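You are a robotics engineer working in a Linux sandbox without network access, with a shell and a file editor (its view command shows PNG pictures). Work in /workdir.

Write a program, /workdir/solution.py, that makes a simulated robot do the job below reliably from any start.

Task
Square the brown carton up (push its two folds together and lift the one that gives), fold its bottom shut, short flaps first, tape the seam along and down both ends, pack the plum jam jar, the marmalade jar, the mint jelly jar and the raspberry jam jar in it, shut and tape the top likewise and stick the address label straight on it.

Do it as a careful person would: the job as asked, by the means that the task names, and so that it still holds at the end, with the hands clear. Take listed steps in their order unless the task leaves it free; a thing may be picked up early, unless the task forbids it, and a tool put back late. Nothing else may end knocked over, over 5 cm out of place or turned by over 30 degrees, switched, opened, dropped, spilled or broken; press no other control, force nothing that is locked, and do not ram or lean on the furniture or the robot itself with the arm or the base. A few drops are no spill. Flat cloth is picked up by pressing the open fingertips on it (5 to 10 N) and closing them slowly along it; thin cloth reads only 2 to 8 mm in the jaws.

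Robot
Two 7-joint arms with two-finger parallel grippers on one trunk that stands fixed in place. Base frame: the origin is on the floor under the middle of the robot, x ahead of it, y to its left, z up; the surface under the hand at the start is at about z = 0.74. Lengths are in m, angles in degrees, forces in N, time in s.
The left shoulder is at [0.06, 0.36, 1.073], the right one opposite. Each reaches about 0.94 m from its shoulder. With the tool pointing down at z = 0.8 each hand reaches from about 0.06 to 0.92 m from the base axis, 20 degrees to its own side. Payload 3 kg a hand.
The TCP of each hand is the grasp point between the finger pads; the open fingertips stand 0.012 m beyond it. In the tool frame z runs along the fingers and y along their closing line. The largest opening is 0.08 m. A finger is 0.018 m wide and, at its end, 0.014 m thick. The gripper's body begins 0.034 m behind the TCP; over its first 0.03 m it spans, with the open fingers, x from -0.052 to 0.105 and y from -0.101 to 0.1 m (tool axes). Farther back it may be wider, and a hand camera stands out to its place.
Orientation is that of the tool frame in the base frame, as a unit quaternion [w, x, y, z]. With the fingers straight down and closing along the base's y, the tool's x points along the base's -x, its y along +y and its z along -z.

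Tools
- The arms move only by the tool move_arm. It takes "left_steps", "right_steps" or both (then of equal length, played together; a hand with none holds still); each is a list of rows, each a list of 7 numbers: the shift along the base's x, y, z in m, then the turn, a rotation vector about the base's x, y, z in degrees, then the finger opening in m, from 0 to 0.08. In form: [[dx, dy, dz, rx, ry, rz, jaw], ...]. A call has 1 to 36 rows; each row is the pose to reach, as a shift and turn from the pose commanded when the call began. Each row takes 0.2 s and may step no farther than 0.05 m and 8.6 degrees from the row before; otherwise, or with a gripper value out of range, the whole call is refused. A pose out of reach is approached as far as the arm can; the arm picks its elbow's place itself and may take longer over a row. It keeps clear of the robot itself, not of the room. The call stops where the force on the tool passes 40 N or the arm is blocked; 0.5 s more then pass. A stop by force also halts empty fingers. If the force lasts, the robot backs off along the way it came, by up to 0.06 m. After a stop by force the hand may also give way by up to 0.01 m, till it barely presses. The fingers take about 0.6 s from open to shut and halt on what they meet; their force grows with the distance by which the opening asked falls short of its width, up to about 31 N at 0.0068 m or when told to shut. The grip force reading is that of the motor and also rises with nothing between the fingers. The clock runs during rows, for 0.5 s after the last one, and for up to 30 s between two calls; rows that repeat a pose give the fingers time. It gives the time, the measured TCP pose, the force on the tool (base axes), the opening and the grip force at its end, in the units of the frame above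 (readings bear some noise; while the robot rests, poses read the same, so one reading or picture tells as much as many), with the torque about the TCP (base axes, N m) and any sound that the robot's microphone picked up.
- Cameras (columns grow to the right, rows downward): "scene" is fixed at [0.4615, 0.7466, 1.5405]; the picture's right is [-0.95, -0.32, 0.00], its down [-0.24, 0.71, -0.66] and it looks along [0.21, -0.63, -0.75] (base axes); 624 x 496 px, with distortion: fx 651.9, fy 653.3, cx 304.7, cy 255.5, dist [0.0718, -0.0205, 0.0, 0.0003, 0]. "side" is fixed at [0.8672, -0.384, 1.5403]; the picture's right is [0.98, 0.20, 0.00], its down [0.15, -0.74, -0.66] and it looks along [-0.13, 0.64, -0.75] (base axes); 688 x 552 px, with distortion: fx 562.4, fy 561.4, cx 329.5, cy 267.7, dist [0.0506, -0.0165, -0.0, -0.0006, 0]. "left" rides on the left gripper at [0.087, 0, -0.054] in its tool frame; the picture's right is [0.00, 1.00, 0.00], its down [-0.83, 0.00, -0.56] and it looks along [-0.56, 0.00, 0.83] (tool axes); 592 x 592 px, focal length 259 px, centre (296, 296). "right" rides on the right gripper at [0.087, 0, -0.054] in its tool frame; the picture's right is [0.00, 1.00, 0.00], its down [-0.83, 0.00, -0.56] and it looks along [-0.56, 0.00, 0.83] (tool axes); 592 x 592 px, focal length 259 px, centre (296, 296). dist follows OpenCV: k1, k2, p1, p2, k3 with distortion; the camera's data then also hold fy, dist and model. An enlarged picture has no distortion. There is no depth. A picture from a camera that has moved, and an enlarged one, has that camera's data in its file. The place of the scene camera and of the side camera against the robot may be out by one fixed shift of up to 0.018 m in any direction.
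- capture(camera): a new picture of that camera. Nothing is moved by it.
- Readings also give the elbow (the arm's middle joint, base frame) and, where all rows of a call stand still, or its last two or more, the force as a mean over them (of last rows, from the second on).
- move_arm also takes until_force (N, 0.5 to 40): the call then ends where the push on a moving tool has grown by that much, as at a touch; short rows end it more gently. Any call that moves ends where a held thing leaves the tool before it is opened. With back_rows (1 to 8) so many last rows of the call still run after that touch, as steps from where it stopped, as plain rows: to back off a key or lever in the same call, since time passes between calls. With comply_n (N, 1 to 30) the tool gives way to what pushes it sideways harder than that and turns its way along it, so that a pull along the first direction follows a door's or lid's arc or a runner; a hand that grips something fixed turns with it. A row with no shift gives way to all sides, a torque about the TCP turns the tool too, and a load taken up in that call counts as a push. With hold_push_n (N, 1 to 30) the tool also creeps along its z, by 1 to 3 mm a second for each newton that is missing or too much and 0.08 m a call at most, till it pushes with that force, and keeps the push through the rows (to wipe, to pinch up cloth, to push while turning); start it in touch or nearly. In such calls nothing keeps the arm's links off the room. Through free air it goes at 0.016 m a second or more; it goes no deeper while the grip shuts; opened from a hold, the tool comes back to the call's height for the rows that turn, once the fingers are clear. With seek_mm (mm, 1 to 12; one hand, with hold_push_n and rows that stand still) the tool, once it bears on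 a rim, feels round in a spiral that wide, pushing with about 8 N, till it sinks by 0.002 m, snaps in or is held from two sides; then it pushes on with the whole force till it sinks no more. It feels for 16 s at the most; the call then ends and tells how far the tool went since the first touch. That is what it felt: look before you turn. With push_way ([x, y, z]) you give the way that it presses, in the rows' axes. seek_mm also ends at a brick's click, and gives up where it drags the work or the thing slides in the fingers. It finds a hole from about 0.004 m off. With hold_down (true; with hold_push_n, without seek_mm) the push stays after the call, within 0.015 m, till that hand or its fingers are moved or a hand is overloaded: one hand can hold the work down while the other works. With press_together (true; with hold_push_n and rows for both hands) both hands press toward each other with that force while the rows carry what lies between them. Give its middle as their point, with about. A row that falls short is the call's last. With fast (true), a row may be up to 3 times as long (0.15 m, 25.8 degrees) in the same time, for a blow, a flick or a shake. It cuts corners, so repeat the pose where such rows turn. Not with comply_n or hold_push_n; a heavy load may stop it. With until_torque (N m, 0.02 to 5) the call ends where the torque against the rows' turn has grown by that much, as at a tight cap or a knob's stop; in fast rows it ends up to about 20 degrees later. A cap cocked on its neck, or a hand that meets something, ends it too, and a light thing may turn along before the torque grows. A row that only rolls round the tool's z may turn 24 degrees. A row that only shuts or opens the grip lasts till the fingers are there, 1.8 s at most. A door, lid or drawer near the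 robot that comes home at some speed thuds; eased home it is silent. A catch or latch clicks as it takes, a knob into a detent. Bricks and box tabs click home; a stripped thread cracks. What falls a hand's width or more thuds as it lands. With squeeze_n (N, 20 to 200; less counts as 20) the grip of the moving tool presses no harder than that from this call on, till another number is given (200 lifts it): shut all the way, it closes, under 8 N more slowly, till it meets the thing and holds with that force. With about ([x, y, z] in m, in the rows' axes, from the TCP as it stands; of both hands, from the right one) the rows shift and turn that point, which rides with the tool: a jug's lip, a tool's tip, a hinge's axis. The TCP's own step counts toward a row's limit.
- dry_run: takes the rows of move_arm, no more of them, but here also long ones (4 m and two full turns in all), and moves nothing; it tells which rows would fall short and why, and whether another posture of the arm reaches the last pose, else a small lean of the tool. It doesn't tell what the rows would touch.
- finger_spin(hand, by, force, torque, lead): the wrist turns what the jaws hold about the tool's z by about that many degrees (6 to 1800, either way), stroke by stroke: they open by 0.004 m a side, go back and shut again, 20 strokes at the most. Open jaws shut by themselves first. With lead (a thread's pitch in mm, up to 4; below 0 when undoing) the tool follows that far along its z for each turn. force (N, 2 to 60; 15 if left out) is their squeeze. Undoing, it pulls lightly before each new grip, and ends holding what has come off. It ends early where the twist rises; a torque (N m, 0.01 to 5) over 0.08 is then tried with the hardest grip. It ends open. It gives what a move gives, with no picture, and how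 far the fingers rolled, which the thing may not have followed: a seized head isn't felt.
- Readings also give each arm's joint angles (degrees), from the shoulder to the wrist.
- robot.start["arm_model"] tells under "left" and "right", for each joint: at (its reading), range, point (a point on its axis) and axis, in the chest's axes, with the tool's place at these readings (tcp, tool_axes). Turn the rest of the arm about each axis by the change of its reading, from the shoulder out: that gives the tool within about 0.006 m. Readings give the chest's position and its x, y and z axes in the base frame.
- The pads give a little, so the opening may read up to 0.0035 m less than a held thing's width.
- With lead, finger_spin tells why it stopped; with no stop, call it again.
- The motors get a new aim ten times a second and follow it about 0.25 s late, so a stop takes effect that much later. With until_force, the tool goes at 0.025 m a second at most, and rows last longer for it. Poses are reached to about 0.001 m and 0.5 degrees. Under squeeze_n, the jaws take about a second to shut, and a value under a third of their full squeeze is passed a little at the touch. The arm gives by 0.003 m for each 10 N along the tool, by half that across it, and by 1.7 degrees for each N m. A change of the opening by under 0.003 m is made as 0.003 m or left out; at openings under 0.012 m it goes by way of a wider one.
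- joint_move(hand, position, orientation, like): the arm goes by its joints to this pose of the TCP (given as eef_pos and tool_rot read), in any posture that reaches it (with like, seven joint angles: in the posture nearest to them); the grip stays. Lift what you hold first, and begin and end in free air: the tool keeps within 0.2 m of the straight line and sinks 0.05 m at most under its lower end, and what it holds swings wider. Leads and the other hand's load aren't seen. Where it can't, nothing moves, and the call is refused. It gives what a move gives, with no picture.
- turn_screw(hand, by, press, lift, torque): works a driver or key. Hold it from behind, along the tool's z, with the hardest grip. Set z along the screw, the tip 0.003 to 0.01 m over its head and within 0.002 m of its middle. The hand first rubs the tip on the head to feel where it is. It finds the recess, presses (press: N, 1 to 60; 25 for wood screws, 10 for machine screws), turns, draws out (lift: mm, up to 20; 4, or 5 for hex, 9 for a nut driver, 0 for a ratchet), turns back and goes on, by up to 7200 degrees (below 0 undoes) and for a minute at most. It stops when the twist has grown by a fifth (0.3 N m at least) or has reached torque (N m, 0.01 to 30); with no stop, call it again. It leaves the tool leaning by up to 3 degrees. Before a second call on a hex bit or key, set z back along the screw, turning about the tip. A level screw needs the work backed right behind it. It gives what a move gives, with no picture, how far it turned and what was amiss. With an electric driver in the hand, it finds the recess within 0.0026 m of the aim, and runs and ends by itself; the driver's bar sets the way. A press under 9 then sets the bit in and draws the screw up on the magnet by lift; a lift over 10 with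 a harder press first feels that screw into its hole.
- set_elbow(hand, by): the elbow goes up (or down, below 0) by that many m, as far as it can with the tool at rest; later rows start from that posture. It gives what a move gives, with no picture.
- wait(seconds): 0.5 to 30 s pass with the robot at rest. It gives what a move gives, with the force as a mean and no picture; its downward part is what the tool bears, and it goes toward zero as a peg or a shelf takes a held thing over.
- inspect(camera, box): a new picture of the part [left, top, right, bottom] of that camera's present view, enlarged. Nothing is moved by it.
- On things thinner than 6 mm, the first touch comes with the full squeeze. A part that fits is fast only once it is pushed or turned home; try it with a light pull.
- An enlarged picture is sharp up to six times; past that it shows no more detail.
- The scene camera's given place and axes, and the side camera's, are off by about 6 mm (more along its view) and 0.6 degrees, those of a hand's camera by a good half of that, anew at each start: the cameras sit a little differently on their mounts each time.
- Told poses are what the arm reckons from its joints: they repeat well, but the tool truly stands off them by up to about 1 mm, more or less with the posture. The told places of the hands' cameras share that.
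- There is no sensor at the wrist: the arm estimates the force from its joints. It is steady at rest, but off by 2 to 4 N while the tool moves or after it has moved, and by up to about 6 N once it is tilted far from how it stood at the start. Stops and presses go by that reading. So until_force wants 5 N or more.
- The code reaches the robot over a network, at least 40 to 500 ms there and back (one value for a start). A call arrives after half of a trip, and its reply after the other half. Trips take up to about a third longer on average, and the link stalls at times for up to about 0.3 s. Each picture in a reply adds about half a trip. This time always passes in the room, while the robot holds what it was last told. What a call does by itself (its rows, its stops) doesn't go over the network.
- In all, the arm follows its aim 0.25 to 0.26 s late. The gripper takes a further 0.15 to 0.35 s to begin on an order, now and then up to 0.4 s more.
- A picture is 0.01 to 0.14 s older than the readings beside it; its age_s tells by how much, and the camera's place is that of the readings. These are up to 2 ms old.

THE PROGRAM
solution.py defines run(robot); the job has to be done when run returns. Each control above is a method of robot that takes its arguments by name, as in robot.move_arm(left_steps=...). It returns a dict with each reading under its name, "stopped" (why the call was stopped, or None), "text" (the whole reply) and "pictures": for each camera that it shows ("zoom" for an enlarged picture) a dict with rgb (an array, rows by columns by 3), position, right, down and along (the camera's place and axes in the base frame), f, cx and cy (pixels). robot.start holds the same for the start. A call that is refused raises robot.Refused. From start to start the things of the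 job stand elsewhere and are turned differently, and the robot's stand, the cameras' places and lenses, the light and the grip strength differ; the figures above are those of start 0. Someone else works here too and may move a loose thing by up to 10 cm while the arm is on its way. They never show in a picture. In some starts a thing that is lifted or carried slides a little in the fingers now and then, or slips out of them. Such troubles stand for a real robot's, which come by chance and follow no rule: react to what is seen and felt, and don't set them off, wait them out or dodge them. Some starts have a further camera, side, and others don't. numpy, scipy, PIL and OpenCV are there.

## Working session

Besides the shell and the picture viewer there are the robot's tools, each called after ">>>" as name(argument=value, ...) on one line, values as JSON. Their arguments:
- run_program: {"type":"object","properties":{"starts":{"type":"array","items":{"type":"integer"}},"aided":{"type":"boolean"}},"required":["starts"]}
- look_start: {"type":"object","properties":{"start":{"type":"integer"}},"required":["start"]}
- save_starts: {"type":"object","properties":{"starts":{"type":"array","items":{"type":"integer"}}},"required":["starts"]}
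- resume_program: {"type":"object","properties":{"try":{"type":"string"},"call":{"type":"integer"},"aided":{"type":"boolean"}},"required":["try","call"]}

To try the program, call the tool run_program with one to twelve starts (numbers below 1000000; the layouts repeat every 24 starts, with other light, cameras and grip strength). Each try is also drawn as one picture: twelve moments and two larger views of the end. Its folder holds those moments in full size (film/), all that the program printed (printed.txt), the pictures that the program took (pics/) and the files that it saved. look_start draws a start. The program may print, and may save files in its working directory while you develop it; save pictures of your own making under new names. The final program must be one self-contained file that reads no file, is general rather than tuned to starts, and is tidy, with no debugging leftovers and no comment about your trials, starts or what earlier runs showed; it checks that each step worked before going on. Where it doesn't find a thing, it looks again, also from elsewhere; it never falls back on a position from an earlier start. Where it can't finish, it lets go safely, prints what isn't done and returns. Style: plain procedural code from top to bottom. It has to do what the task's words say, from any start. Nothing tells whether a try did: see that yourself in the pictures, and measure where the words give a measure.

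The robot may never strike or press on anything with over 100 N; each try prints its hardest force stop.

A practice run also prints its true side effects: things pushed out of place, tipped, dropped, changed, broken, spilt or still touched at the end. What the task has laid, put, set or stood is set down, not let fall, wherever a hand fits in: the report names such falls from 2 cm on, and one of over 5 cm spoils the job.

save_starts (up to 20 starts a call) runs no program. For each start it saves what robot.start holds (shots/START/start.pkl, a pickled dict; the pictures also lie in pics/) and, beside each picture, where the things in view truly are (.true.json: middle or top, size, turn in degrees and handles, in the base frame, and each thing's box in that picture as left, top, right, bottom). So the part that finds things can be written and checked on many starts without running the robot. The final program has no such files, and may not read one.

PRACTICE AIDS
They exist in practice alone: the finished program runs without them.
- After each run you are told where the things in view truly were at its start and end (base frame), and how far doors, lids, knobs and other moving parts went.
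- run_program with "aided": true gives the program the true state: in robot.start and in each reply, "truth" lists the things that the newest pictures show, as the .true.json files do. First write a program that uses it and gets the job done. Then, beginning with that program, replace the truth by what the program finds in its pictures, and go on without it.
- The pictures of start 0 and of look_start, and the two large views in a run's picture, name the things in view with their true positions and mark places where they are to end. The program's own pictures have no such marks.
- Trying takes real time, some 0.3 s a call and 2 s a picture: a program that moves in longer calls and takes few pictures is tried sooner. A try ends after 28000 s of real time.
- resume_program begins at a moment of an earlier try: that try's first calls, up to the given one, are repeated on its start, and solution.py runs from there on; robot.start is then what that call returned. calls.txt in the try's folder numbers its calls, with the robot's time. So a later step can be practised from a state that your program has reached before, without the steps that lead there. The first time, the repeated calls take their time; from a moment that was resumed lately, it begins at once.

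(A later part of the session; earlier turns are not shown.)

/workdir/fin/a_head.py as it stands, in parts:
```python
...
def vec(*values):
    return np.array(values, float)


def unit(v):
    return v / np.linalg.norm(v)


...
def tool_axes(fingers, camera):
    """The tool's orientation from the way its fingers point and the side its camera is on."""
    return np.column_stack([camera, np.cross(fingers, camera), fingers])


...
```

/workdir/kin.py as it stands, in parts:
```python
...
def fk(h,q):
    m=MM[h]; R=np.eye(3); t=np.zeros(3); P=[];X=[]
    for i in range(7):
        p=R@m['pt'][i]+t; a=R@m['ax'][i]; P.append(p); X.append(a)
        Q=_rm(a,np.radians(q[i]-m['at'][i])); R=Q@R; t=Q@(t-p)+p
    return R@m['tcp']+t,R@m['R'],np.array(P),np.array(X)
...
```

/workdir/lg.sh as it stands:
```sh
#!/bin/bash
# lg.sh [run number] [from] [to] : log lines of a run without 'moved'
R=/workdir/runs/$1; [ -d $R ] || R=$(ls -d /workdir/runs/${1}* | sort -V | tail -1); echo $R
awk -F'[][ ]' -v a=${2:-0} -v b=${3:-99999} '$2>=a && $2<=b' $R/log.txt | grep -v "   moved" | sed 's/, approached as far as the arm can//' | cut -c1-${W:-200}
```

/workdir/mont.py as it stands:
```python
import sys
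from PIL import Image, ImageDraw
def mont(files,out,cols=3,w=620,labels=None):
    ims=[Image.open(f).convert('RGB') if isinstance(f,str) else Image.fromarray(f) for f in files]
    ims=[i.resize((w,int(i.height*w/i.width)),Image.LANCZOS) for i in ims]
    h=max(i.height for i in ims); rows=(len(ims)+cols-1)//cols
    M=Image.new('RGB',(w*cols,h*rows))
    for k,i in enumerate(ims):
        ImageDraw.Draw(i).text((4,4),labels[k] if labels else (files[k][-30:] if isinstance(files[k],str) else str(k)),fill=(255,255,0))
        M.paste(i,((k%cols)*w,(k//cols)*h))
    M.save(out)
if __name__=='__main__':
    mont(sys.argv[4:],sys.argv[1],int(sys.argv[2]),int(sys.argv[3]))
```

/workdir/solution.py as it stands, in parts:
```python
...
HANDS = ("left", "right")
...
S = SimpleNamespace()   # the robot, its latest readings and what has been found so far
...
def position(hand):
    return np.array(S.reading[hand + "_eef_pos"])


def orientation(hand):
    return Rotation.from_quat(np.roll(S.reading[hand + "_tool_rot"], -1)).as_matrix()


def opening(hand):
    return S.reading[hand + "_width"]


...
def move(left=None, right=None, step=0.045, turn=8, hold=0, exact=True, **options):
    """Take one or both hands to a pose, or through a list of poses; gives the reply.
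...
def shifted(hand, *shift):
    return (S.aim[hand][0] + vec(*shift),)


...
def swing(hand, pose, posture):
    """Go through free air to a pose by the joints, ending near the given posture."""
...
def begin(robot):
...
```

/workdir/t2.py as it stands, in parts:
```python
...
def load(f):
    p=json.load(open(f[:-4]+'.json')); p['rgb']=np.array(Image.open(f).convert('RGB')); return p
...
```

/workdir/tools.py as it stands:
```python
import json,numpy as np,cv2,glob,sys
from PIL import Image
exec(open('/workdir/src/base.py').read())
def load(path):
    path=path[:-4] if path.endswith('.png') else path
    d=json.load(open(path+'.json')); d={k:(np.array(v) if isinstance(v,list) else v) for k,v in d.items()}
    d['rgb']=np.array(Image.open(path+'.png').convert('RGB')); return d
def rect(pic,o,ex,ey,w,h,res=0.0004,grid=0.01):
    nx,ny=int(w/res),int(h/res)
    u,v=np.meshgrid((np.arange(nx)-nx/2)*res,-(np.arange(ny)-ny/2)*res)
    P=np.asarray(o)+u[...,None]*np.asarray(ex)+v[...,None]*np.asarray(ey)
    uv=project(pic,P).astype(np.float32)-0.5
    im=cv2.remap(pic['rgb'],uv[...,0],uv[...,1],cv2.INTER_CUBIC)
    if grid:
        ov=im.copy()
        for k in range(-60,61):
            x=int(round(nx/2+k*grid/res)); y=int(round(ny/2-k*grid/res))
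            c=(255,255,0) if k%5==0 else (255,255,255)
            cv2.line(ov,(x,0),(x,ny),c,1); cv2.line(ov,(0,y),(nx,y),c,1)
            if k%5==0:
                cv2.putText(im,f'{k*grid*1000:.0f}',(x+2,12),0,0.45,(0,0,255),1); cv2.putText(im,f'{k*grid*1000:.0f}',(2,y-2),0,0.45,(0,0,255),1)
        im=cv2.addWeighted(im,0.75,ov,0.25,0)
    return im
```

```bash
cd /workdir && cat fin/f_run.py fin/b_motion.py
```

```text
# ---------------------------------------------------------------- the job

ATTEMPTS = 6


def prepare():
    survey()
    slide_carton()
    feel_table()
    calibrate()


def let_go():
    """Put down whatever is held and take the hands away; the left one, which may be steadying the carton, goes last."""
    if S.holding == "tape gun" and gripping("right"):
        lay_gun_aside()
    elif S.holding in JARS and gripping("left"):
        put_jar_back()
    S.holding = None
    for hand in reversed(HANDS):
        back = -orientation(hand)[:, 2]
        set_jaws(hand, np.clip(opening(hand) + 0.01, 0.03, 0.08))
        move_hand(hand, (position(hand) + 0.04 * (Z if back[2] > 0.7 else back),), step=0.015, exact=False)
        withdraw(hand)


STEPS = (
    ("finding the things", prepare),
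    ("squaring the carton up", square_up),
    ("folding the bottom shut", shut_flaps),
    ("taping the bottom", tape_seam),
    ("turning the carton over", turn_over),
    ("packing the jars", pack),
    ("folding the top shut", shut_flaps),
    ("taping the top", tape_seam),
    ("sticking the label on", stick_label),
)


def begin(robot):
    S.robot, S.reading, S.holding = robot, robot.start, None
    S.aim = {hand: (position(hand), orientation(hand), min(opening(hand), 0.08)) for hand in HANDS}
    S.tint = {hand: white_balance(robot.start["pictures"][hand]) for hand in HANDS}
    S.mount = {hand: np.zeros(6) for hand in HANDS}
    S.table, S.edge = 0.74, 0.54    # first guesses; both are measured
    S.attitude, S.other_end = "lying", 0
    S.strips, S.gun_home, S.gun_slide, S.gun_astray = 0, None, 0.0, False
    S.packed, S.lying = [], {}


def succeeds(name, step):
    """Do a step; after a mishap let go, look at the carton again and take the step up from how things then are."""
    for attempt in range(ATTEMPTS):
        try:
            if attempt:
                let_go()
                if step is not prepare:
                    find_carton()
            step()
            return True
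        except Failed as failure:
            print(f"Trouble while {name}: {failure}.")
    return False


def work(steps):
    for number, (name, step) in enumerate(steps):
        if not succeeds(name, step):
            print("Not done:", ", ".join(left for left, _ in steps[number:]))
            break
    try:
        let_go()
        park(*HANDS)
    except Failed as failure:
        print(f"Trouble while taking the hands away: {failure}.")


def run(robot):
    begin(robot)
    work(STEPS)
# ---------------------------------------------------------------- moving the arms
# A pose is (position, orientation, opening); a part that is None or left out stays as it is.
# A fourth part gives the length of the steps by which it is approached.

# Arm postures, as joint angles, for a hand that points down with its camera toward the robot, outward or away.
CAMERA_NEAR = (5, 0, 5, 118, 0, 62, 10)
CAMERA_OUT = (5, 10, 8, 105, 15, 62, -85)
CAMERA_FAR = (20, 25, 10, 100, 0, 50, -140)


def position(hand):
    return np.array(S.reading[hand + "_eef_pos"])


def orientation(hand):
    return Rotation.from_quat(np.roll(S.reading[hand + "_tool_rot"], -1)).as_matrix()


def opening(hand):
    return S.reading[hand + "_width"]


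def gripping(hand):
    return S.reading[hand + "_finger_force"] > 5 and opening(hand) > 0.01


def reset_aim(hand):
    """The arm drops its commanded pose for the measured one after a stop; keep in step with it."""
    S.aim[hand] = (position(hand), orientation(hand), S.aim[hand][2])


def turn_between(a, b):
    return Rotation.from_matrix(b @ a.T).as_rotvec(degrees=True)


def rows_through(targets, step, turn):
    """Per hand, the poses in small steps along straight lines through its targets; the hands keep in time."""
    rows = {hand: [S.aim[hand]] for hand in targets}
    for k in range(max(map(len, targets.values()))):
        legs = {}
        for hand, poses in targets.items():
            old, new = rows[hand][-1], (*poses[min(k, len(poses) - 1)], None, None, None)
            point, axes, jaws, pace = (was if wanted is None else wanted for was, wanted in zip((*old, step), new))
            legs[hand] = (old, point - old[0], turn_between(old[1], axes), jaws, pace)
        count = int(np.ceil(max(max(np.linalg.norm(shift) / pace, np.linalg.norm(spin) / turn, 1) - 1e-9
                                for _, shift, spin, _, pace in legs.values())))
        for hand, (old, shift, spin, jaws, _) in legs.items():
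            for share in np.arange(1, count + 1) / count:
                spun = Rotation.from_rotvec(share * spin, degrees=True).as_matrix()
                rows[hand].append((old[0] + share * shift, spun @ old[1], jaws))
    return {hand: poses[1:] for hand, poses in rows.items()}


def move(left=None, right=None, step=0.045, turn=8, hold=0, exact=True, **options):
    """Take one or both hands to a pose, or through a list of poses; gives the reply.

    step and turn: the most per row. hold: rows to stand still at the end. exact: falling short is a failure.
    """
    targets = {hand: poses if isinstance(poses, list) else [poses]
               for hand, poses in zip(HANDS, (left, right)) if poses is not None}
    rows = {hand: poses + poses[-1:] * hold for hand, poses in rows_through(targets, step, turn).items()}
    while any(rows.values()):
        steps = {hand + "_steps": [[*map(float, p - S.aim[hand][0]), *map(float, turn_between(S.aim[hand][1], r)), float(j)]
                                   for p, r, j in poses[:36]] for hand, poses in rows.items()}
        try:
            S.reading = S.robot.move_arm(**steps, **options)
        except S.robot.Refused as refusal:
            raise Failed(f"a move was refused: {refusal}") from None
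        for hand, poses in rows.items():
            S.aim[hand], rows[hand] = poses[:36][-1], poses[36:]
        if S.reading["stopped"]:
            for hand in HANDS:
                reset_aim(hand)
            if "until_force" in options and "as was asked" in S.reading["stopped"]:
                break
            if "left the tool" in S.reading["stopped"]:
                S.holding = None
            raise Failed(S.reading["stopped"])
        for hand in rows:
            if hand + " hand out of reach" in S.reading["text"]:
                short = np.linalg.norm(position(hand) - S.aim[hand][0])
                reset_aim(hand)
                if exact and short > 0.015:
                    raise Failed(f"the {hand} hand cannot reach its pose")
    return S.reading


def move_hand(hand, poses, **options):
    return move(**{hand: poses}, **options)


def move_both(poses_of, **options):
    """poses_of(side) gives the poses of the left (1) and of the right (-1) hand."""
    return move(poses_of(1), poses_of(-1), **options)


def set_jaws(hand, width):
    move_hand(hand, (None, None, width), hold=2)


def shifted(hand, *shift):
    return (S.aim[hand][0] + vec(*shift),)


def above(pose, height):
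    return (pose[0] + height * Z, *pose[1:])


def slowly(pose, step=0.01):
    return (*pose, None, None)[:3] + (step,)


def wait(seconds):
    S.reading = S.robot.wait(seconds=seconds)


def swing(hand, pose, posture):
    """Go through free air to a pose by the joints, ending near the given posture."""
    quaternion = np.roll(Rotation.from_matrix(pose[1]).as_quat(), 1)
    try:
        S.reading = S.robot.joint_move(hand=hand, position=pose[0].tolist(), orientation=quaternion.tolist(),
                                       like=list(posture))
    except S.robot.Refused as refusal:
        raise Failed(f"the {hand} arm cannot change its posture: {refusal}") from None
    reset_aim(hand)
    if S.reading["stopped"]:
        raise Failed(S.reading["stopped"])


def travel(poses, posture):
    """Take hands that are in free air to their poses: straight if they are near the posture, else by the joints."""
    for hand, pose in poses.items():
        off = np.abs(np.array(S.reading[hand + "_joint angles"]) - posture)
        if off[:6].max() > 45 or off[6] > 130:
            swing(hand, pose, posture)
    move(**poses, hold=1, exact=False)


def withdraw(*hands):
    """Lift hands straight up, then out to their own side, clear above everything on the table."""
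    lifted, aside = {}, {}
    for hand in hands:
        x, y, z = S.aim[hand][0]
        top = max(z, S.table + 0.36)
        lifted[hand] = (vec(x, y, min(top, z + 0.14)),)
        aside[hand] = (vec(min(x, S.edge + 0.11), SIDE[hand] * max(SIDE[hand] * y, 0.2), top),)
    for poses in (lifted, aside):
        if any(np.linalg.norm(poses[hand][0] - S.aim[hand][0]) > 0.02 for hand in hands):
            move(**poses, exact=False)


def park(*hands):
    withdraw(*hands)
    travel({hand: (vec(S.edge - 0.08, SIDE[hand] * 0.46, S.table + 0.36), DOWN, 0.08) for hand in hands}, CAMERA_NEAR)


def by_tip(point, axes, jaws, edge=0):
    """The pose that puts the fingertips at a point: their middle (0), their camera-side edge (1) or the other edge (-1)."""
    return point - axes @ vec(0.009 * edge, 0, 0.012), axes, jaws


def sideways(side, lean):
    """Pointing down, the camera to the left (1) or right (-1), leaning that way by some degrees."""
    return rot_x(-side * lean) @ rot_z(-side * 90) @ DOWN


def endways(end, lean):
    """Pointing down, the camera away from the robot (1) or toward it (-1), leaning that way by some degrees."""
    return rot_y(end * lean) @ rot_z(90 + 90 * end) @ DOWN
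```

```bash
cd /workdir && python3 mont.py v/a.png 3 620 runs/115_start1213/pics/292_scene.png runs/115_start1213/pics/293_side.png runs/115_start1213/pics/294_left.png; ls v/a.png
```

```text
v/a.png
```

View /workdir/v/a.png

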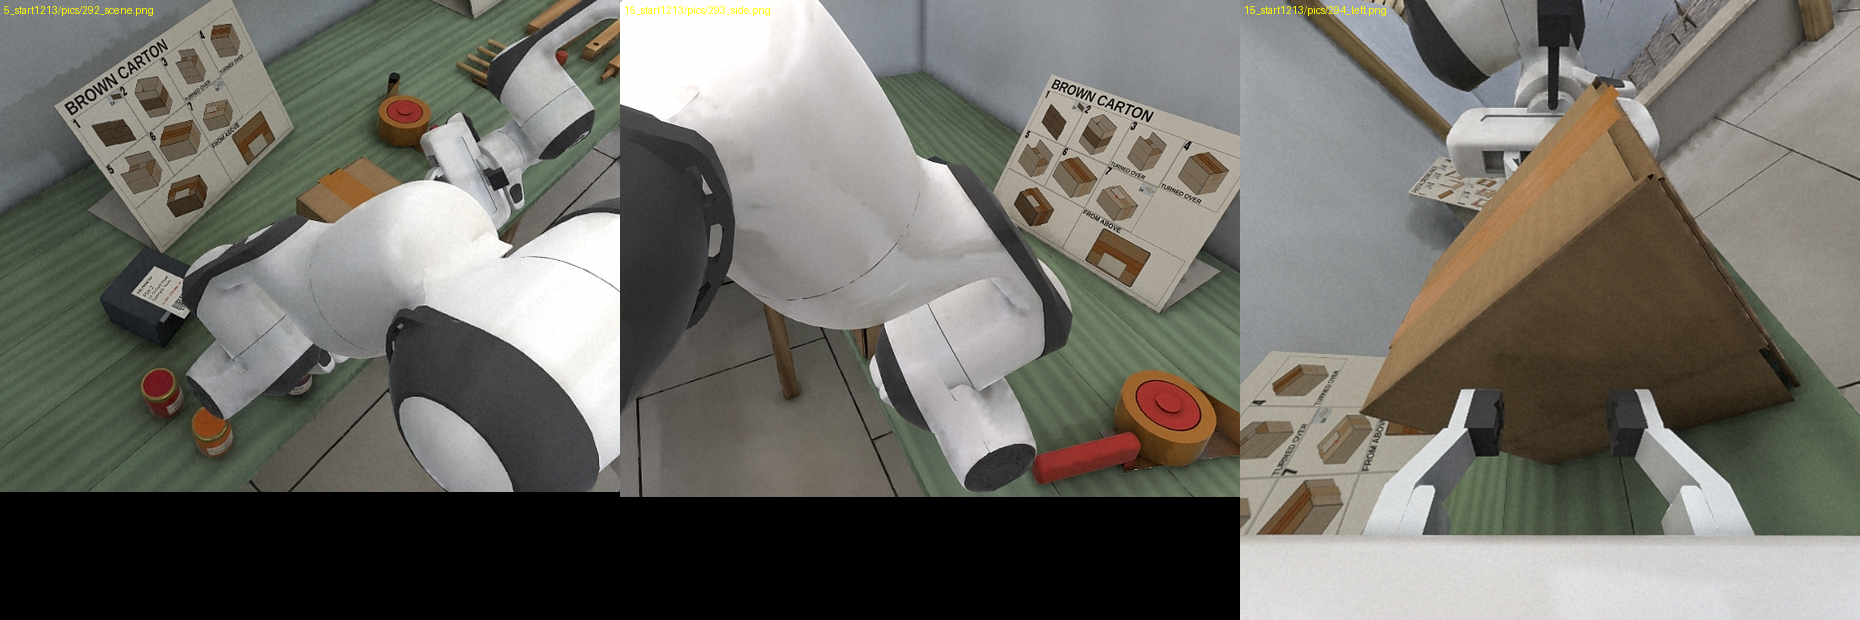

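```bash
cd /workdir && sed -n 240,252p runs/114_start1213/calls.txt | cut -c1-400; echo; cat runs/115_start1213/printed.txt | cut -c1-600 | head -40
```

```text
240 662.3 s joint_move
241 663.8 s move_arm
242 664.3 s capture
243 668.3 s joint_move
244 671.7 s joint_move
245 673.8 s move_arm
246 675.6 s move_arm
247 677.3 s move_arm
248 679.1 s move_arm
249 680.7 s move_arm
250 682.7 s move_arm
251 684.4 s move_arm
252 686.2 s move_arm

['left_eef_pos: [0.6242, 0.1533, 0.8714]', 'left_width: 0.04', 'left_joint angles: [9.0, 36.0, -7.4, 116.7, 96.1, 82.0, -17.2]', 'left_elbow: [0.311, 0.3311, 1.28]', 'right_eef_pos: [0.6155, -0.0602, 0.871]', 'right_width: 0.04', 'right_elbow: [0.311, -0.3452, 1.2809]', 'stopped in row 4 (left hand): the force on the tool passed its limit at 40 N (the readings are from after the stop); the commanded pose is now the measured one']
```

```bash
cd /workdir && cat fin/e_steps.py | sed -n 900,1050p; cat kin.py | head -80
```

```text
        return
    if not inside_carton(place):
        lift_jar(name)
        lower_jar_in(name, spot)
    if name in S.lying:
        S.packed += [from_carton(place + end * 0.014 * rot_z(S.lying[name])[:2, 0]) for end in (1, -1)]
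    else:
        place = see_jar(find_carton(), name, CARTON_FLOOR, (*S.carton[:2], 0.12))
        if place is None or not inside_carton(place):
            raise Failed(f"the {name} does not stand in the carton")
        S.packed.append(from_carton(place))
    del S.places[name]


def pack():
    open_top()
    for _ in range(4):
        for name in JARS:
            if name in S.places:
                pack_jar(name)
    if any(name in S.places for name in JARS):
        raise Failed("a jar does not stay upright")


# ---------------------------------------------------------------- labelling

def at_label(origin, frame, x, z, jaws=None):
    """The left fingertips in a label's plane of symmetry, pointing forward and down, one finger under the other."""
    return by_tip(origin + frame @ vec(x, 0, z), frame @ rot_y(50) @ tool_axes(X, Y), jaws)


def pick_label():
    """Pinch the label's free end and peel it off the feeder, after a look from close above."""
    for _ in range(4):
        before = S.places["label"]
        origin = vec(*before[:2], S.table + FEEDER_HEIGHT)
        travel({"left": (origin + vec(-0.04, 0, 0.13), endways(-1, 10), 0.04)}, CAMERA_NEAR)
        place = see_label([look("left")])
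        S.places["label"] = find("label", see_label, ["left"]) if place is None else place
        if place is None or np.linalg.norm(place[:2] - before[:2]) > 0.03:
            continue
        origin, frame = vec(*place[:2], origin[2]), rot_z(place[2])
        swing("left", at_label(origin, frame, -0.08, 0.13), (0, 35, 0, 110, 0, -10, -90))
        move([at_label(origin, frame, -0.06, 0.03, 0.04), at_label(origin, frame, -0.035, 0.001)], step=0.02, hold=1)
        move(at_label(origin, frame, -0.035, 0.001, 0.03), hold=1)
        move(at_label(origin, frame, -0.030, 0.013, 0.018), step=0.005, hold=1)
        move(at_label(origin, frame, -0.029, 0.015, 0.0), hold=3)
        move([at_label(origin, frame, -0.04, 0.04), at_label(origin, frame, -0.08, 0.17)], step=0.015)
        S.holding = "label"
        return
    raise Failed("the label cannot be gripped")


def label_frame():
    """Where the label goes: on the left flap, along the seam."""
    origin, frame = top_frame()
    return origin + frame @ vec(0, 0.034, 0.001), frame


def lay_label():
    """Lay the label down from its far end on and draw the fingers off it, while the right hand holds the carton."""
    origin, frame = label_frame()

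    def laying(angle):
        hinge = 2 * LABEL_LENGTH / 3
        return at_label(origin, frame, LABEL_LENGTH / 2 - hinge * cos(angle) - 0.018 * cos(50),
                        hinge * sin(angle) + 0.018 * sin(50))

    holding = on_long(-1, 90, 0.012, -0.005)
    travel({"right": above(holding, 0.12)}, CAMERA_OUT)
    move(right=above(holding, 0.02))
    move(right=holding, step=0.008, hold=1)
    pick_label()
    move(above(laying(58), 0.06))
    move(laying(58), step=0.01, hold=1)
    move([laying(angle) for angle in range(54, -3, -4)], hold=1)
    S.holding = None
    del S.places["label"]
    set_jaws("left", 0.02)
    move([at_label(origin, frame, -0.05, 0.018), at_label(origin, frame, -0.09, 0.03)], step=0.005)
    move(at_label(origin, frame, -0.13, 0.12))


def find_stuck_label():
    views = find_carton()
    origin, _ = label_frame()
    place = fit_label(views, (*origin[:2], S.carton[2]), origin[2] + 0.002 - S.table)
    if place is None:
        raise Failed("the label is not on the carton")
    return place


def stick_label():
    if "label" in S.places:
        lay_label()
    x, y, turn = find_stuck_label()
    origin, frame = vec(x, y, label_frame()[0][2]), rot_z(turn)
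    park("right")
    for along in (0.033, 0.0, -0.025, -0.04):
        spot = by_tip(origin + frame @ vec(along, 0, 0), frame @ DOWN, 0.0)
        travel({"left": above(spot, 0.035)}, CAMERA_NEAR)
        move([above(spot, 0.008), *[slowly(above(spot, -0.003), 0.003)] * 3, above(spot, 0.035)], step=0.014)
    if abs(find_stuck_label()[2] - S.carton[2]) > 8:
        raise Failed("the label does not lie straight")


import pickle,numpy as np
from tools import *
M=pickle.load(open('/workdir/shots/17/start.pkl','rb'))['arm_model']
CH=A(0,0,1.073)
def _rm(a,t):
    K=np.array([[0,-a[2],a[1]],[a[2],0,-a[0]],[-a[1],a[0],0]]); return np.eye(3)+np.sin(t)*K+(1-np.cos(t))*K@K
MM={h:dict(at=np.array(M[h]['at']),rng=np.array(M[h]['range']),pt=np.array(M[h]['point'])+CH,ax=np.array([unit(a) for a in M[h]['axis']]),tcp=np.array(M[h]['tcp'])+CH,R=Rot.from_matrix(np.array(M[h]['tool_axes']).T).as_matrix()) for h in M}
def fk(h,q):
    m=MM[h]; R=np.eye(3); t=np.zeros(3); P=[];X=[]
    for i in range(7):
        p=R@m['pt'][i]+t; a=R@m['ax'][i]; P.append(p); X.append(a)
        Q=_rm(a,np.radians(q[i]-m['at'][i])); R=Q@R; t=Q@(t-p)+p
    return R@m['tcp']+t,R@m['R'],np.array(P),np.array(X)
def ik(h,p,R,q,iters=60,centre=0.0):
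    m=MM[h]; q=np.array(q,float); mid=m['rng'].mean(1); half=(m['rng'][:,1]-m['rng'][:,0])/2
    for it in range(iters):
        pp,RR,P,X=fk(h,q)
        e=np.r_[p-pp,0.3*Rot.from_matrix(R@RR.T).as_rotvec()]
        if np.linalg.norm(e)<1e-4 and (centre==0 or it>iters//2): break
        J=np.vstack([np.cross(X,pp-P).T,0.3*X.T])
        Ji=J.T@np.linalg.inv(J@J.T+1e-4*np.eye(6))
        d=np.degrees(Ji@e)
        if centre and it<iters//2:
            u=(q-mid)/half; d+=(np.eye(7)-Ji@J)@(-centre*u**5*10)
        s=np.abs(d).max(); d*=min(1,12/s) if s>0 else 1
        q=np.clip(q+d,m['rng'][:,0],m['rng'][:,1])
    pp,RR,P,X=fk(h,q)
    return q,np.linalg.norm(np.r_[p-pp,0.3*Rot.from_matrix(R@RR.T).as_rotvec()])
def margin(h,q): r=MM[h]['rng']; return np.minimum(q-r[:,0],r[:,1]-q).min()
def sols(h,p,R,n=30,seed=0):
    rg=np.random.default_rng(seed); r=MM[h]['rng']; out=[]
    for k in range(n):
        q=rg.uniform(r[:,0],r[:,1])*0.8; q[3]=rg.uniform(50,150)
        q,e=ik(h,p,R,q,80,1.0)
        if e<1e-3 and not any(np.abs(q-o).max()<20 for o in out): out.append(q)
    out.sort(key=lambda q:-margin(h,q))
    return out
def show(h,p,R,n=30,k=6):
    for q in sols(h,p,R,n)[:k]:
        P=fk(h,q)[2]; print('  ',q.round(0),'m',margin(h,q).round(0),'elbow',P[3].round(2),'wrist',P[4].round(2))
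```

```bash
cd /workdir && cat > t20.py <<'E'
from kin import *
q=[9.0, 36.0, -7.4, 116.7, 96.1, 82.0, -17.2]
p,R,P,X=fk('left',q)
print(p.round(3)); print(R.round(2)); print(P.round(3)); print(X.round(2))
E
python3 t20.py; grep -n "JAR_HEIGHT\|^WALL\|^LONG\|FLAP" fin/a_head.py; ls runs/114_start1213 | head; ls runs | tail -15; W=200 ./lg.sh 109_start100 1 400 | grep -n "turning" | head
```

```text
[0.624 0.153 0.871]
[[-0.7  -0.71  0.11]
 [-0.18  0.03 -0.98]
 [ 0.7  -0.7  -0.15]]
[[0.06  0.36  1.073]
 [0.06  0.36  1.073]
 [0.243 0.331 1.329]
 [0.31  0.331 1.281]
 [0.562 0.341 0.979]
 [0.562 0.341 0.979]
 [0.613 0.252 0.886]]
[[ 0.    0.   -1.  ]
 [ 0.16  0.99  0.  ]
 [-0.58  0.09 -0.81]
 [ 0.05  1.    0.08]
 [-0.46 -0.04  0.88]
 [-0.88 -0.02 -0.47]
 [-0.11  0.98  0.15]]
14:LONG, SHORT, CARD = 0.200, 0.140, 0.003     # the carton's inner length and width, the card's thickness
15:WALL, FLAP = 0.096, 0.071                   # the walls' height, the flaps' length
16:INSET, FLAP_GAP = 0.0035, 0.003             # set-back of the short flaps' creases and of all flaps' sides
19:JAR_RADIUS, JAR_HEIGHT, LID_SPOT = 0.026, 0.067, 0.021
calls.txt
film
film.png
pics
printed.txt
solution.py
112_start63
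112_start64
112_start65
113_start59
114_start1201
114_start1202
114_start1204
114_start1206
114_start1207
114_start1210
114_start1211
114_start1212
114_start1213
114_start1217
115_start1213ls: cannot access '/workdir/runs/109_start100*': No such file or directory
awk: fatal: cannot open file `/log.txt' for reading: No such file or directory
```

```bash
cd /workdir && cat > t21.py <<'E'
import json,glob,numpy as np
for s in range(24):
    f=glob.glob(f'shots/{s}/pics/*scene*.true.json')
    if not f: print(s,'none'); continue
    d=json.load(open(f[0]))
    if s==0: print(json.dumps(d)[:700])
    items=d if isinstance(d,list) else d.get('things',d)
    out=[]
    for t in items:
        n=t.get('name','')
        if 'jar' in n:
            p=t.get('middle') or t.get('top')
            out.append('%s(%.3f,%.3f)'%(n[:4],p[0],p[1]))
    print(s,' '.join(out))
E
python3 t21.py
```

```text
{"time_s": 0.0, "things": [{"name": "brown carton", "centre": [0.713, 0.109, 0.742], "size": [0.2, 0.096, 0.004], "yaw": -85.0, "tilt": 0, "foot_top_z": [0.74, 0.743], "box": [235, 300, 298, 316]}, {"name": "plum jam jar", "centre": [0.622, 0.318, 0.773], "size": [0.052, 0.052, 0.067], "yaw": -85.0, "tilt": 0, "foot_top_z": [0.74, 0.807], "box": [274, 343, 313, 401]}, {"name": "brown carton inside", "top": [0.671, 0.106, 0.813], "size": [0.188, 0.128], "yaw": -85.0}, {"name": "marmalade jar", "centre": [0.598, 0.4, 0.773], "size": [0.052, 0.052, 0.067], "yaw": -72.0, "tilt": 0, "foot_top_z": [0.74, 0.807], "box": [268, 402, 310, 464]}, {"name": "mint jelly jar", "centre": [0.708, 0.29, 0.773Traceback (most recent call last):
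  File "/workdir/t21.py", line 13, in <module>
    out.append('%s(%.3f,%.3f)'%(n[:4],p[0],p[1]))
                                      ~^^^
TypeError: 'NoneType' object is not subscriptable
```

```bash
cd /workdir && sed -i "s/t.get('middle') or/t.get('centre') or/" t21.py && python3 t21.py | tail -24; ls runs | grep -E "^(109|112)"
```

```text
0 plum(0.622,0.318) marm(0.598,0.400) mint(0.708,0.290) rasp(0.717,0.438)
1 plum(0.608,0.306) marm(0.595,0.445) mint(0.713,0.305) rasp(0.694,0.443)
2 plum(0.600,0.309) marm(0.618,0.404) mint(0.690,0.278) rasp(0.706,0.387)
3 plum(0.618,0.312) marm(0.609,0.399) mint(0.709,0.314) rasp(0.691,0.453)
4 plum(0.612,0.321) marm(0.612,0.409) mint(0.712,0.279) rasp(0.719,0.430)
5 plum(0.604,0.280) marm(0.613,0.396) mint(0.722,0.291) rasp(0.724,0.413)
6 plum(0.601,0.315) marm(0.599,0.412) mint(0.708,0.313) rasp(0.721,0.408)
7 plum(0.610,0.320) marm(0.620,0.425) mint(0.726,0.309) rasp(0.731,0.436)
8 plum(0.599,0.331) marm(0.618,0.438) mint(0.691,0.301) rasp(0.704,0.416)
9 plum(0.604,0.278) marm(0.603,0.444) mint(0.722,0.281) rasp(0.689,0.403)
10 plum(0.609,0.312) marm(0.601,0.403) mint(0.688,0.307) rasp(0.713,0.408)
11 plum(0.622,0.310) marm(0.605,0.454) mint(0.712,0.299) rasp(0.694,0.428)
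12 plum(0.614,0.334) marm(0.614,0.409) mint(0.692,0.286) rasp(0.730,0.366)
13 plum(0.592,0.283) marm(0.610,0.427) mint(0.680,0.285) rasp(0.707,0.442)
14 plum(0.604,0.278) marm(0.607,0.408) mint(0.686,0.317) rasp(0.693,0.440)
15 plum(0.609,0.301) marm(0.609,0.454) mint(0.719,0.313) rasp(0.719,0.403)
16 plum(0.594,0.304) marm(0.587,0.430) mint(0.715,0.307) rasp(0.679,0.439)
17 plum(0.615,0.320) marm(0.615,0.405) mint(0.700,0.320) rasp(0.700,0.405)
18 plum(0.615,0.320) marm(0.615,0.405) mint(0.700,0.320) rasp(0.700,0.405)
19 plum(0.615,0.320) marm(0.615,0.405) mint(0.700,0.320) rasp(0.700,0.405)
20 plum(0.615,0.320) marm(0.615,0.405) mint(0.700,0.320) rasp(0.700,0.405)
21 plum(0.615,0.320) marm(0.615,0.405) mint(0.700,0.320) rasp(0.700,0.405)
22 plum(0.615,0.320) marm(0.615,0.405) mint(0.700,0.320) rasp(0.700,0.405)
23 plum(0.615,0.320) marm(0.615,0.405) mint(0.700,0.320) rasp(0.700,0.405)
109_start48
109_start49
109_start50
109_start51
109_start53
109_start54
112_start57
112_start58
112_start59
112_start60
112_start61
112_start63
112_start64
112_start65
```

```bash
cd /workdir && cat probe.py; cat build.py; sed -n 1,75p fin/a_head.py; cat x1.py
```

```text
def run(robot):
    print([l for l in robot.start["text"].split("\n") if l[:7] in ("right_e", "right_w", "left_ee", "left_wi", "left_jo", "left_el", "stopped")])
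    for c in ("scene", "side", "left"):
        try: r = robot.capture(camera=c)
        except robot.Refused: pass
"""build.py [final] [upto=N] [resume=RUN:CALL] [loud]"""
import sys,glob,pickle,py_compile
a=dict((x.split('=')+[1])[:2] for x in sys.argv[1:])
src=''.join(open(f).read() for f in sorted(glob.glob('/workdir/fin/*.py')))
if 'final' not in a:
    res=None
    if 'resume' in a:
        r,n=a['resume'].split(':'); st=pickle.load(open(f'/workdir/runs/{r}/dev.pkl','rb'))[1]
        k,s=st[max(c for c in st if c<=int(n))]; res=(int(n),k,pickle.dumps(s).hex())
    src+=open('/workdir/dev.py').read()+f"\nLOUD={'loud' in a}\nUPTO={a.get('upto',99)}\nRESUME={res!r}\n"
    if 'extra' in a: src+=open(a['extra']).read()
open('/workdir/solution.py','w').write(src); py_compile.compile('/workdir/solution.py',doraise=True); print('built',src.count('\n'))
"""Square up, shut, tape, pack and label the brown carton with two arms and their hand cameras."""
from types import SimpleNamespace

import cv2
import numpy as np
from scipy.spatial.transform import Rotation

HANDS = ("left", "right")
SIDE = {"left": 1, "right": -1}
SHOULDER = (0.06, 0.36)
JARS = ("plum jam jar", "marmalade jar", "mint jelly jar", "raspberry jam jar")

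# Sizes of the things, in m.
LONG, SHORT, CARD = 0.200, 0.140, 0.003     # the carton's inner length and width, the card's thickness
WALL, FLAP = 0.096, 0.071                   # the walls' height, the flaps' length
INSET, FLAP_GAP = 0.0035, 0.003             # set-back of the short flaps' creases and of all flaps' sides
CARTON_FLOOR = 0.0075                       # the height of the shut bottom's inner face
FLAT_ANGLE = 2.7                            # degrees between the walls of the flat carton
JAR_RADIUS, JAR_HEIGHT, LID_SPOT = 0.026, 0.067, 0.021
LABEL_LENGTH, LABEL_WIDTH, FEEDER_HEIGHT = 0.100, 0.060, 0.075

# The tape gun as it lies, from the middle of its roll: x toward the roller, z from the table.
ROLL_RADIUS, HUB_RADIUS, ROLL_MIDDLE, ROLL_TOP = 0.053, 0.036, 0.034, 0.058
HANDLE_ENDS, HANDLE_SIDES, HANDLE_TOP = (-0.186, -0.062), (-0.0375, -0.017), 0.045
GUN_GRIP, ROLLER = (-0.0725, -0.027, 0.029), (0.107, -0.061, 0.029)
GUN_PLATE = np.array([(-0.075, 0.015), (0.032, 0.015), (0.111, -0.057), (0.106, -0.064), (-0.073, -0.043)])
GUN_LIES = {"flat": (0, 0), "upside down": (180, 0), "on its belly": (90, 7.4), "on its back": (-90, 21)}  # roll, pitch
GUN_TILT = -18      # the hand's lean on the handle at which the tail bears on the camera, so that the gun cannot droop

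# Colours under white light: the ranges of log(R/G), log(B/G) and log brightness against the picture's, and a tolerance.
ANY = (-9, 9)
COLOURS = {
    "card": ((0.19, 0.19), (-0.33, -0.33), ANY, 0.105),
    "table": ((-0.14, -0.14), (-0.23, -0.23), ANY, 0.105),
    "gold": ((0.10, 0.16), (-0.52, -0.44), ANY, 0.17),
    "red": ((0.95, 1.05), (-0.12, -0.12), ANY, 0.27),
    "roll": ((0.35, 0.38), (-0.75, -0.58), ANY, 0.16),
    "paper": ((0.0, 0.0), (-0.04, -0.04), (0.1, 9), 0.105),
    "feeder": ((-0.04, -0.04), (0.06, 0.06), (-9, -0.45), 0.15),
    "plum jam jar": ((0.53, 0.66), (0.23, 0.36), ANY, 0.22),
    "marmalade jar": ((0.61, 0.69), (-1.3, -0.78), ANY, 0.18),
    "mint jelly jar": ((-0.52, -0.47), (-0.82, -0.74), ANY, 0.24),
    "raspberry jam jar": ((1.05, 1.28), (0.04, 0.15), ANY, 0.25),
    "plum jam jar's glass": ((0.26, 0.5), (0.07, 0.24), ANY, 0.12),
    "marmalade jar's glass": ((0.54, 0.66), (-0.9, -0.48), ANY, 0.12),
    "mint jelly jar's glass": ((-0.45, -0.28), (-0.75, -0.4), ANY, 0.09),
    "raspberry jam jar's glass": ((0.65, 1.0), (-0.1, 0.06), ANY, 0.14),
}

S = SimpleNamespace()   # the robot, its latest readings and what has been found so far


class Failed(Exception):
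    """A step could not be done."""


# ---------------------------------------------------------------- geometry

def vec(*values):
    return np.array(values, float)


def unit(v):
    return v / np.linalg.norm(v)


def sin(degrees):
    return np.sin(np.radians(degrees))


def cos(degrees):
    return np.cos(np.radians(degrees))


def wrapped(degrees):
TIP = {}
_lower = lower_jar_in
def lower_jar_in(name, spot):
    if name in TIP:
        a = TIP.pop(name); lid = lid_point(S.places[name])
        move((lid + 0.1 * Z, rot_z(a) @ rot_y(58) @ rot_z(-a) @ S.aim["left"][1]), exact=False); move((lid + vec(0.02 * cos(a), 0.02 * sin(a), 0.045),), step=0.01, exact=False)
        set_jaws("left", 0.08); S.holding = None; raise Failed("staged drop")
    _lower(name, spot)
def experiment():
    global ATTEMPTS; ATTEMPTS = 1
    L(succeeds("packing the jars", pack), loud=True)
```

```bash
cd /workdir && cat > x2.py <<'E'
def run(robot):
    begin(robot)
    print(robot.start["text"][:900])
    move(right=[shifted("right", 0, -0.03, 0.0), shifted("right", -0.12, -0.05, 0.1), shifted("right", -0.2, -0.05, 0.1)], exact=False)
    for point, target in (((0.40, 0.10, 0.80), (0.59, 0.27, 0.80)), ((0.40, 0.2, 0.78), (0.59, 0.27, 0.80))):
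        d = unit(vec(*target) - vec(*point))
        axes = tool_axes(d, Z)
        axes = Rotation.from_rotvec(30 * np.cross(d, Z), degrees=True).as_matrix() @ axes
        try:
            swing("right", (vec(*point), axes), (60, 40, -10, 130, -110, 70, 0))
            robot.capture(camera="right")
        except Failed as f:
            print(f)
E
python3 build.py final && cat x2.py >> solution.py && sed -n 75,100p fin/a_head.py
```

```text
built 1821
def wrapped(degrees):
    return (degrees + 180) % 360 - 180


def rot_x(a):
    return np.array([[1, 0, 0], [0, cos(a), -sin(a)], [0, sin(a), cos(a)]])


def rot_y(a):
    return np.array([[cos(a), 0, sin(a)], [0, 1, 0], [-sin(a), 0, cos(a)]])


def rot_z(a):
    return np.array([[cos(a), -sin(a), 0], [sin(a), cos(a), 0], [0, 0, 1]])


def tool_axes(fingers, camera):
    """The tool's orientation from the way its fingers point and the side its camera is on."""
    return np.column_stack([camera, np.cross(fingers, camera), fingers])


X, Y, Z = np.eye(3)
DOWN = tool_axes(-Z, -X)
```

>>> resume_program(try="114_start1213", call=245)

```text
start 1213: the program crashed; ended at 674 s after 0 calls; force stops 1, the hardest at 40 N; side effects: none; picture: runs/116_start1213/film.png
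truly, at the start (base frame, m): brown carton middle [0.699, 0.12, 0.742], turned -93.0 degrees; plum jam jar middle [0.592, 0.283, 0.773], turned -108.0 degrees; brown carton inside top [0.656, 0.122, 0.813], turned -93.0 degrees; marmalade jar middle [0.61, 0.427, 0.773], turned -96.0 degrees; mint jelly jar middle [0.68, 0.285, 0.773], turned -90.0 degrees; raspberry jam jar middle [0.707, 0.442, 0.773], turned -62.0 degrees; address label middle [0.818, 0.339, 0.815], turned -73.0 degrees; brown carton back bottom flap middle [0.608, -0.016, 0.751], turned to 0.0 degrees (shut 90.0, open 0.0); brown carton right bottom flap middle [0.611, -0.046, 0.744], turned to -0.0 degrees (shut 90.0, open 0.0); brown carton back wall middle [0.692, -0.02, 0.751], turned to 178.0 degrees (shut 90.0, open 0.0); brown carton right wall middle [0.691, -0.05, 0.744], turned to 2.0 degrees (shut 90.0, open 0.0); brown carton back top flap middle [0.776, -0.024, 0.751], turned to 0.0 degrees (shut 90.0, open 0.0); brown carton right top flap middle [0.771, -0.054, 0.744], turned to -0.0 degrees (shut 90.0, open 0.0); brown carton front bottom flap middle [0.615, 0.124, 0.742], turned to 0.0 degrees (shut 90.0, open 0.0); brown carton left bottom flap middle [0.62, 0.154, 0.748], turned to 0.0 degrees (shut 90.0, open 0.0); brown carton left wall middle [0.7, 0.15, 0.748], turned to 2.0 degrees (shut 90.0, open 0.0)
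truly, at the end (base frame, m): brown carton middle [0.657, 0.118, 0.859], turned 177.0 degrees; plum jam jar middle [0.592, 0.283, 0.773], turned -108.0 degrees; brown carton inside top [0.653, 0.046, 0.901], turned 177.0 degrees; marmalade jar middle [0.61, 0.427, 0.773], turned -96.0 degrees; mint jelly jar middle [0.68, 0.285, 0.773], turned -90.0 degrees; raspberry jam jar middle [0.707, 0.442, 0.773], turned -62.0 degrees; address label middle [0.818, 0.339, 0.815], turned -73.0 degrees; brown carton back wall middle [0.646, -0.026, 0.859], turned to 91.8 degrees (shut 90.0, open 0.0); brown carton back bottom flap middle [0.647, 0.01, 0.907], turned to 90.3 degrees (shut 90.0, open 0.0); brown carton front bottom flap middle [0.655, 0.082, 0.907], turned to 90.3 degrees (shut 90.0, open 0.0); brown carton back top flap middle [0.646, -0.025, 0.775], turned to 1.4 degrees (shut 90.0, open 0.0); brown carton front top flap middle [0.656, 0.117, 0.775], turned to 0.9 degrees (shut 90.0, open 0.0); brown carton right bottom flap middle [0.585, 0.048, 0.903], turned to 90.0 degrees (shut 90.0, open 0.0); brown carton right wall middle [0.549, 0.05, 0.859], turned to 88.2 degrees (shut 90.0, open 0.0); brown carton left bottom flap middle [0.717, 0.044, 0.903], turned to 90.0 degrees (shut 90.0, open 0.0); brown carton right top flap middle [0.549, 0.051, 0.779], turned to -0.0 degrees (shut 90.0, open 0.0)
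truly, parts that move: brown carton back bottom flap turns from 90 (shut) to 0 (open) degrees: 0 at the start, 0 to 90.3 on the way, 90.3 at the end; brown carton right bottom flap turns from 90 (shut) to 0 (open) degrees: -0 at the start, -0 to 90 on the way, 90 at the end; brown carton back wall turns from 90 (shut) to 0 (open) degrees: 178 at the start, 91.8 to 178 on the way, 91.8 at the end; brown carton right wall turns from 90 (shut) to 0 (open) degrees: 2 at the start, 2 to 88.2 on the way, 88.2 at the end; brown carton back top flap turns from 90 (shut) to 0 (open) degrees: 0 at the start, 0 to 1.4 on the way, 1.4 at the end; brown carton right top flap turns from 90 (shut) to 0 (open) degrees: -0 at the start, -0 to -0 on the way, -0 at the end; brown carton front bottom flap turns from 90 (shut) to 0 (open) degrees: 0 at the start, 0 to 90.3 on the way, 90.3 at the end; brown carton left bottom flap turns from 90 (shut) to 0 (open) degrees: 0 at the start, 0 to 90 on the way, 90 at the end
Traceback (most recent call last):
  File "solution.py", line 1823, in run
    begin(robot)
    ~~~~~^^^^^^^
  File "solution.py", line 1784, in begin
    S.tint = {hand: white_balance(robot.start["pictures"][hand]) for hand in HANDS}
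                                  ~~~~~~~~~~~~~~~~~~~~~~~^^^^^^
KeyError: 'left'
```

```bash
cd /workdir && cat > x2.py <<'E'
def run(robot):
    S.robot, S.reading, S.holding = robot, robot.start, None
    S.aim = {hand: (position(hand), orientation(hand), min(opening(hand), 0.08)) for hand in HANDS}
    print(robot.start["left_force"], robot.start["left_torque"])
    move(right=[shifted("right", 0, -0.03, 0.0), shifted("right", -0.12, -0.05, 0.1), shifted("right", -0.2, -0.05, 0.1)], exact=False)
    for point, target in (((0.42, 0.08, 0.76), (0.59, 0.27, 0.76)),):
        d = unit(vec(*target) - vec(*point))
        axes = tool_axes(d, Z)
        try:
            swing("right", (vec(*point), axes), (60, 40, -10, 130, -110, 70, 0))
            r = robot.capture(camera="right")
            robot.inspect(camera="right", box=[180, 20, 400, 240])
        except Failed as f:
            print(f)
E
python3 build.py final && cat x2.py >> solution.py
```

```text
built 1821
```

>>> resume_program(try="114_start1213", call=245)

```text
start 1213: the program ran to its end; ended at 686 s after 4 calls; force stops 1, the hardest at 40 N; side effects: none; picture: runs/117_start1213/film.png
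truly, at the start (base frame, m): brown carton middle [0.699, 0.12, 0.742], turned -93.0 degrees; plum jam jar middle [0.592, 0.283, 0.773], turned -108.0 degrees; brown carton inside top [0.656, 0.122, 0.813], turned -93.0 degrees; marmalade jar middle [0.61, 0.427, 0.773], turned -96.0 degrees; mint jelly jar middle [0.68, 0.285, 0.773], turned -90.0 degrees; raspberry jam jar middle [0.707, 0.442, 0.773], turned -62.0 degrees; address label middle [0.818, 0.339, 0.815], turned -73.0 degrees; brown carton back bottom flap middle [0.608, -0.016, 0.751], turned to 0.0 degrees (shut 90.0, open 0.0); brown carton right bottom flap middle [0.611, -0.046, 0.744], turned to -0.0 degrees (shut 90.0, open 0.0); brown carton back wall middle [0.692, -0.02, 0.751], turned to 178.0 degrees (shut 90.0, open 0.0); brown carton right wall middle [0.691, -0.05, 0.744], turned to 2.0 degrees (shut 90.0, open 0.0); brown carton back top flap middle [0.776, -0.024, 0.751], turned to 0.0 degrees (shut 90.0, open 0.0); brown carton right top flap middle [0.771, -0.054, 0.744], turned to -0.0 degrees (shut 90.0, open 0.0); brown carton front bottom flap middle [0.615, 0.124, 0.742], turned to 0.0 degrees (shut 90.0, open 0.0); brown carton left bottom flap middle [0.62, 0.154, 0.748], turned to 0.0 degrees (shut 90.0, open 0.0); brown carton left wall middle [0.7, 0.15, 0.748], turned to 2.0 degrees (shut 90.0, open 0.0)
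truly, at the end (base frame, m): brown carton middle [0.657, 0.118, 0.859], turned 177.0 degrees; plum jam jar middle [0.592, 0.283, 0.773], turned -108.0 degrees; brown carton inside top [0.653, 0.046, 0.901], turned 177.0 degrees; marmalade jar middle [0.61, 0.427, 0.773], turned -96.0 degrees; mint jelly jar middle [0.68, 0.285, 0.773], turned -90.0 degrees; raspberry jam jar middle [0.707, 0.442, 0.773], turned -62.0 degrees; address label middle [0.818, 0.339, 0.815], turned -73.0 degrees; brown carton front bottom flap middle [0.655, 0.082, 0.907], turned to 90.3 degrees (shut 90.0, open 0.0); brown carton front top flap middle [0.656, 0.117, 0.775], turned to 0.9 degrees (shut 90.0, open 0.0); brown carton right bottom flap middle [0.585, 0.048, 0.903], turned to 90.0 degrees (shut 90.0, open 0.0); brown carton right wall middle [0.549, 0.05, 0.859], turned to 88.2 degrees (shut 90.0, open 0.0); brown carton right top flap middle [0.549, 0.051, 0.779], turned to -0.0 degrees (shut 90.0, open 0.0); brown carton left bottom flap middle [0.717, 0.044, 0.903], turned to 90.0 degrees (shut 90.0, open 0.0); brown carton back bottom flap middle [0.647, 0.01, 0.907], turned to 90.3 degrees (shut 90.0, open 0.0); brown carton left wall middle [0.753, 0.041, 0.859], turned to 88.2 degrees (shut 90.0, open 0.0); brown carton back wall middle [0.646, -0.026, 0.859], turned to 91.8 degrees (shut 90.0, open 0.0)
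truly, parts that move: brown carton back bottom flap turns from 90 (shut) to 0 (open) degrees: 0 at the start, 0 to 90.3 on the way, 90.3 at the end; brown carton right bottom flap turns from 90 (shut) to 0 (open) degrees: -0 at the start, -0 to 90 on the way, 90 at the end; brown carton back wall turns from 90 (shut) to 0 (open) degrees: 178 at the start, 91.8 to 178 on the way, 91.8 at the end; brown carton right wall turns from 90 (shut) to 0 (open) degrees: 2 at the start, 2 to 88.2 on the way, 88.2 at the end; brown carton back top flap turns from 90 (shut) to 0 (open) degrees: 0 at the start, 0 to 1.4 on the way, 1.4 at the end; brown carton right top flap turns from 90 (shut) to 0 (open) degrees: -0 at the start, -0 to -0 on the way, -0 at the end; brown carton front bottom flap turns from 90 (shut) to 0 (open) degrees: 0 at the start, 0 to 90.3 on the way, 90.3 at the end; brown carton left bottom flap turns from 90 (shut) to 0 (open) degrees: 0 at the start, 0 to 90 on the way, 90 at the end
[-3.8, 0.9, 2.5] [0.47, -0.17, 0.05]
```

```bash
cd /workdir && cat runs/117_start1213/printed.txt; python3 mont.py v/a.png 2 700 runs/117_start1213/pics/*.png
```

```text
[-3.8, 0.9, 2.5] [0.47, -0.17, 0.05]
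```

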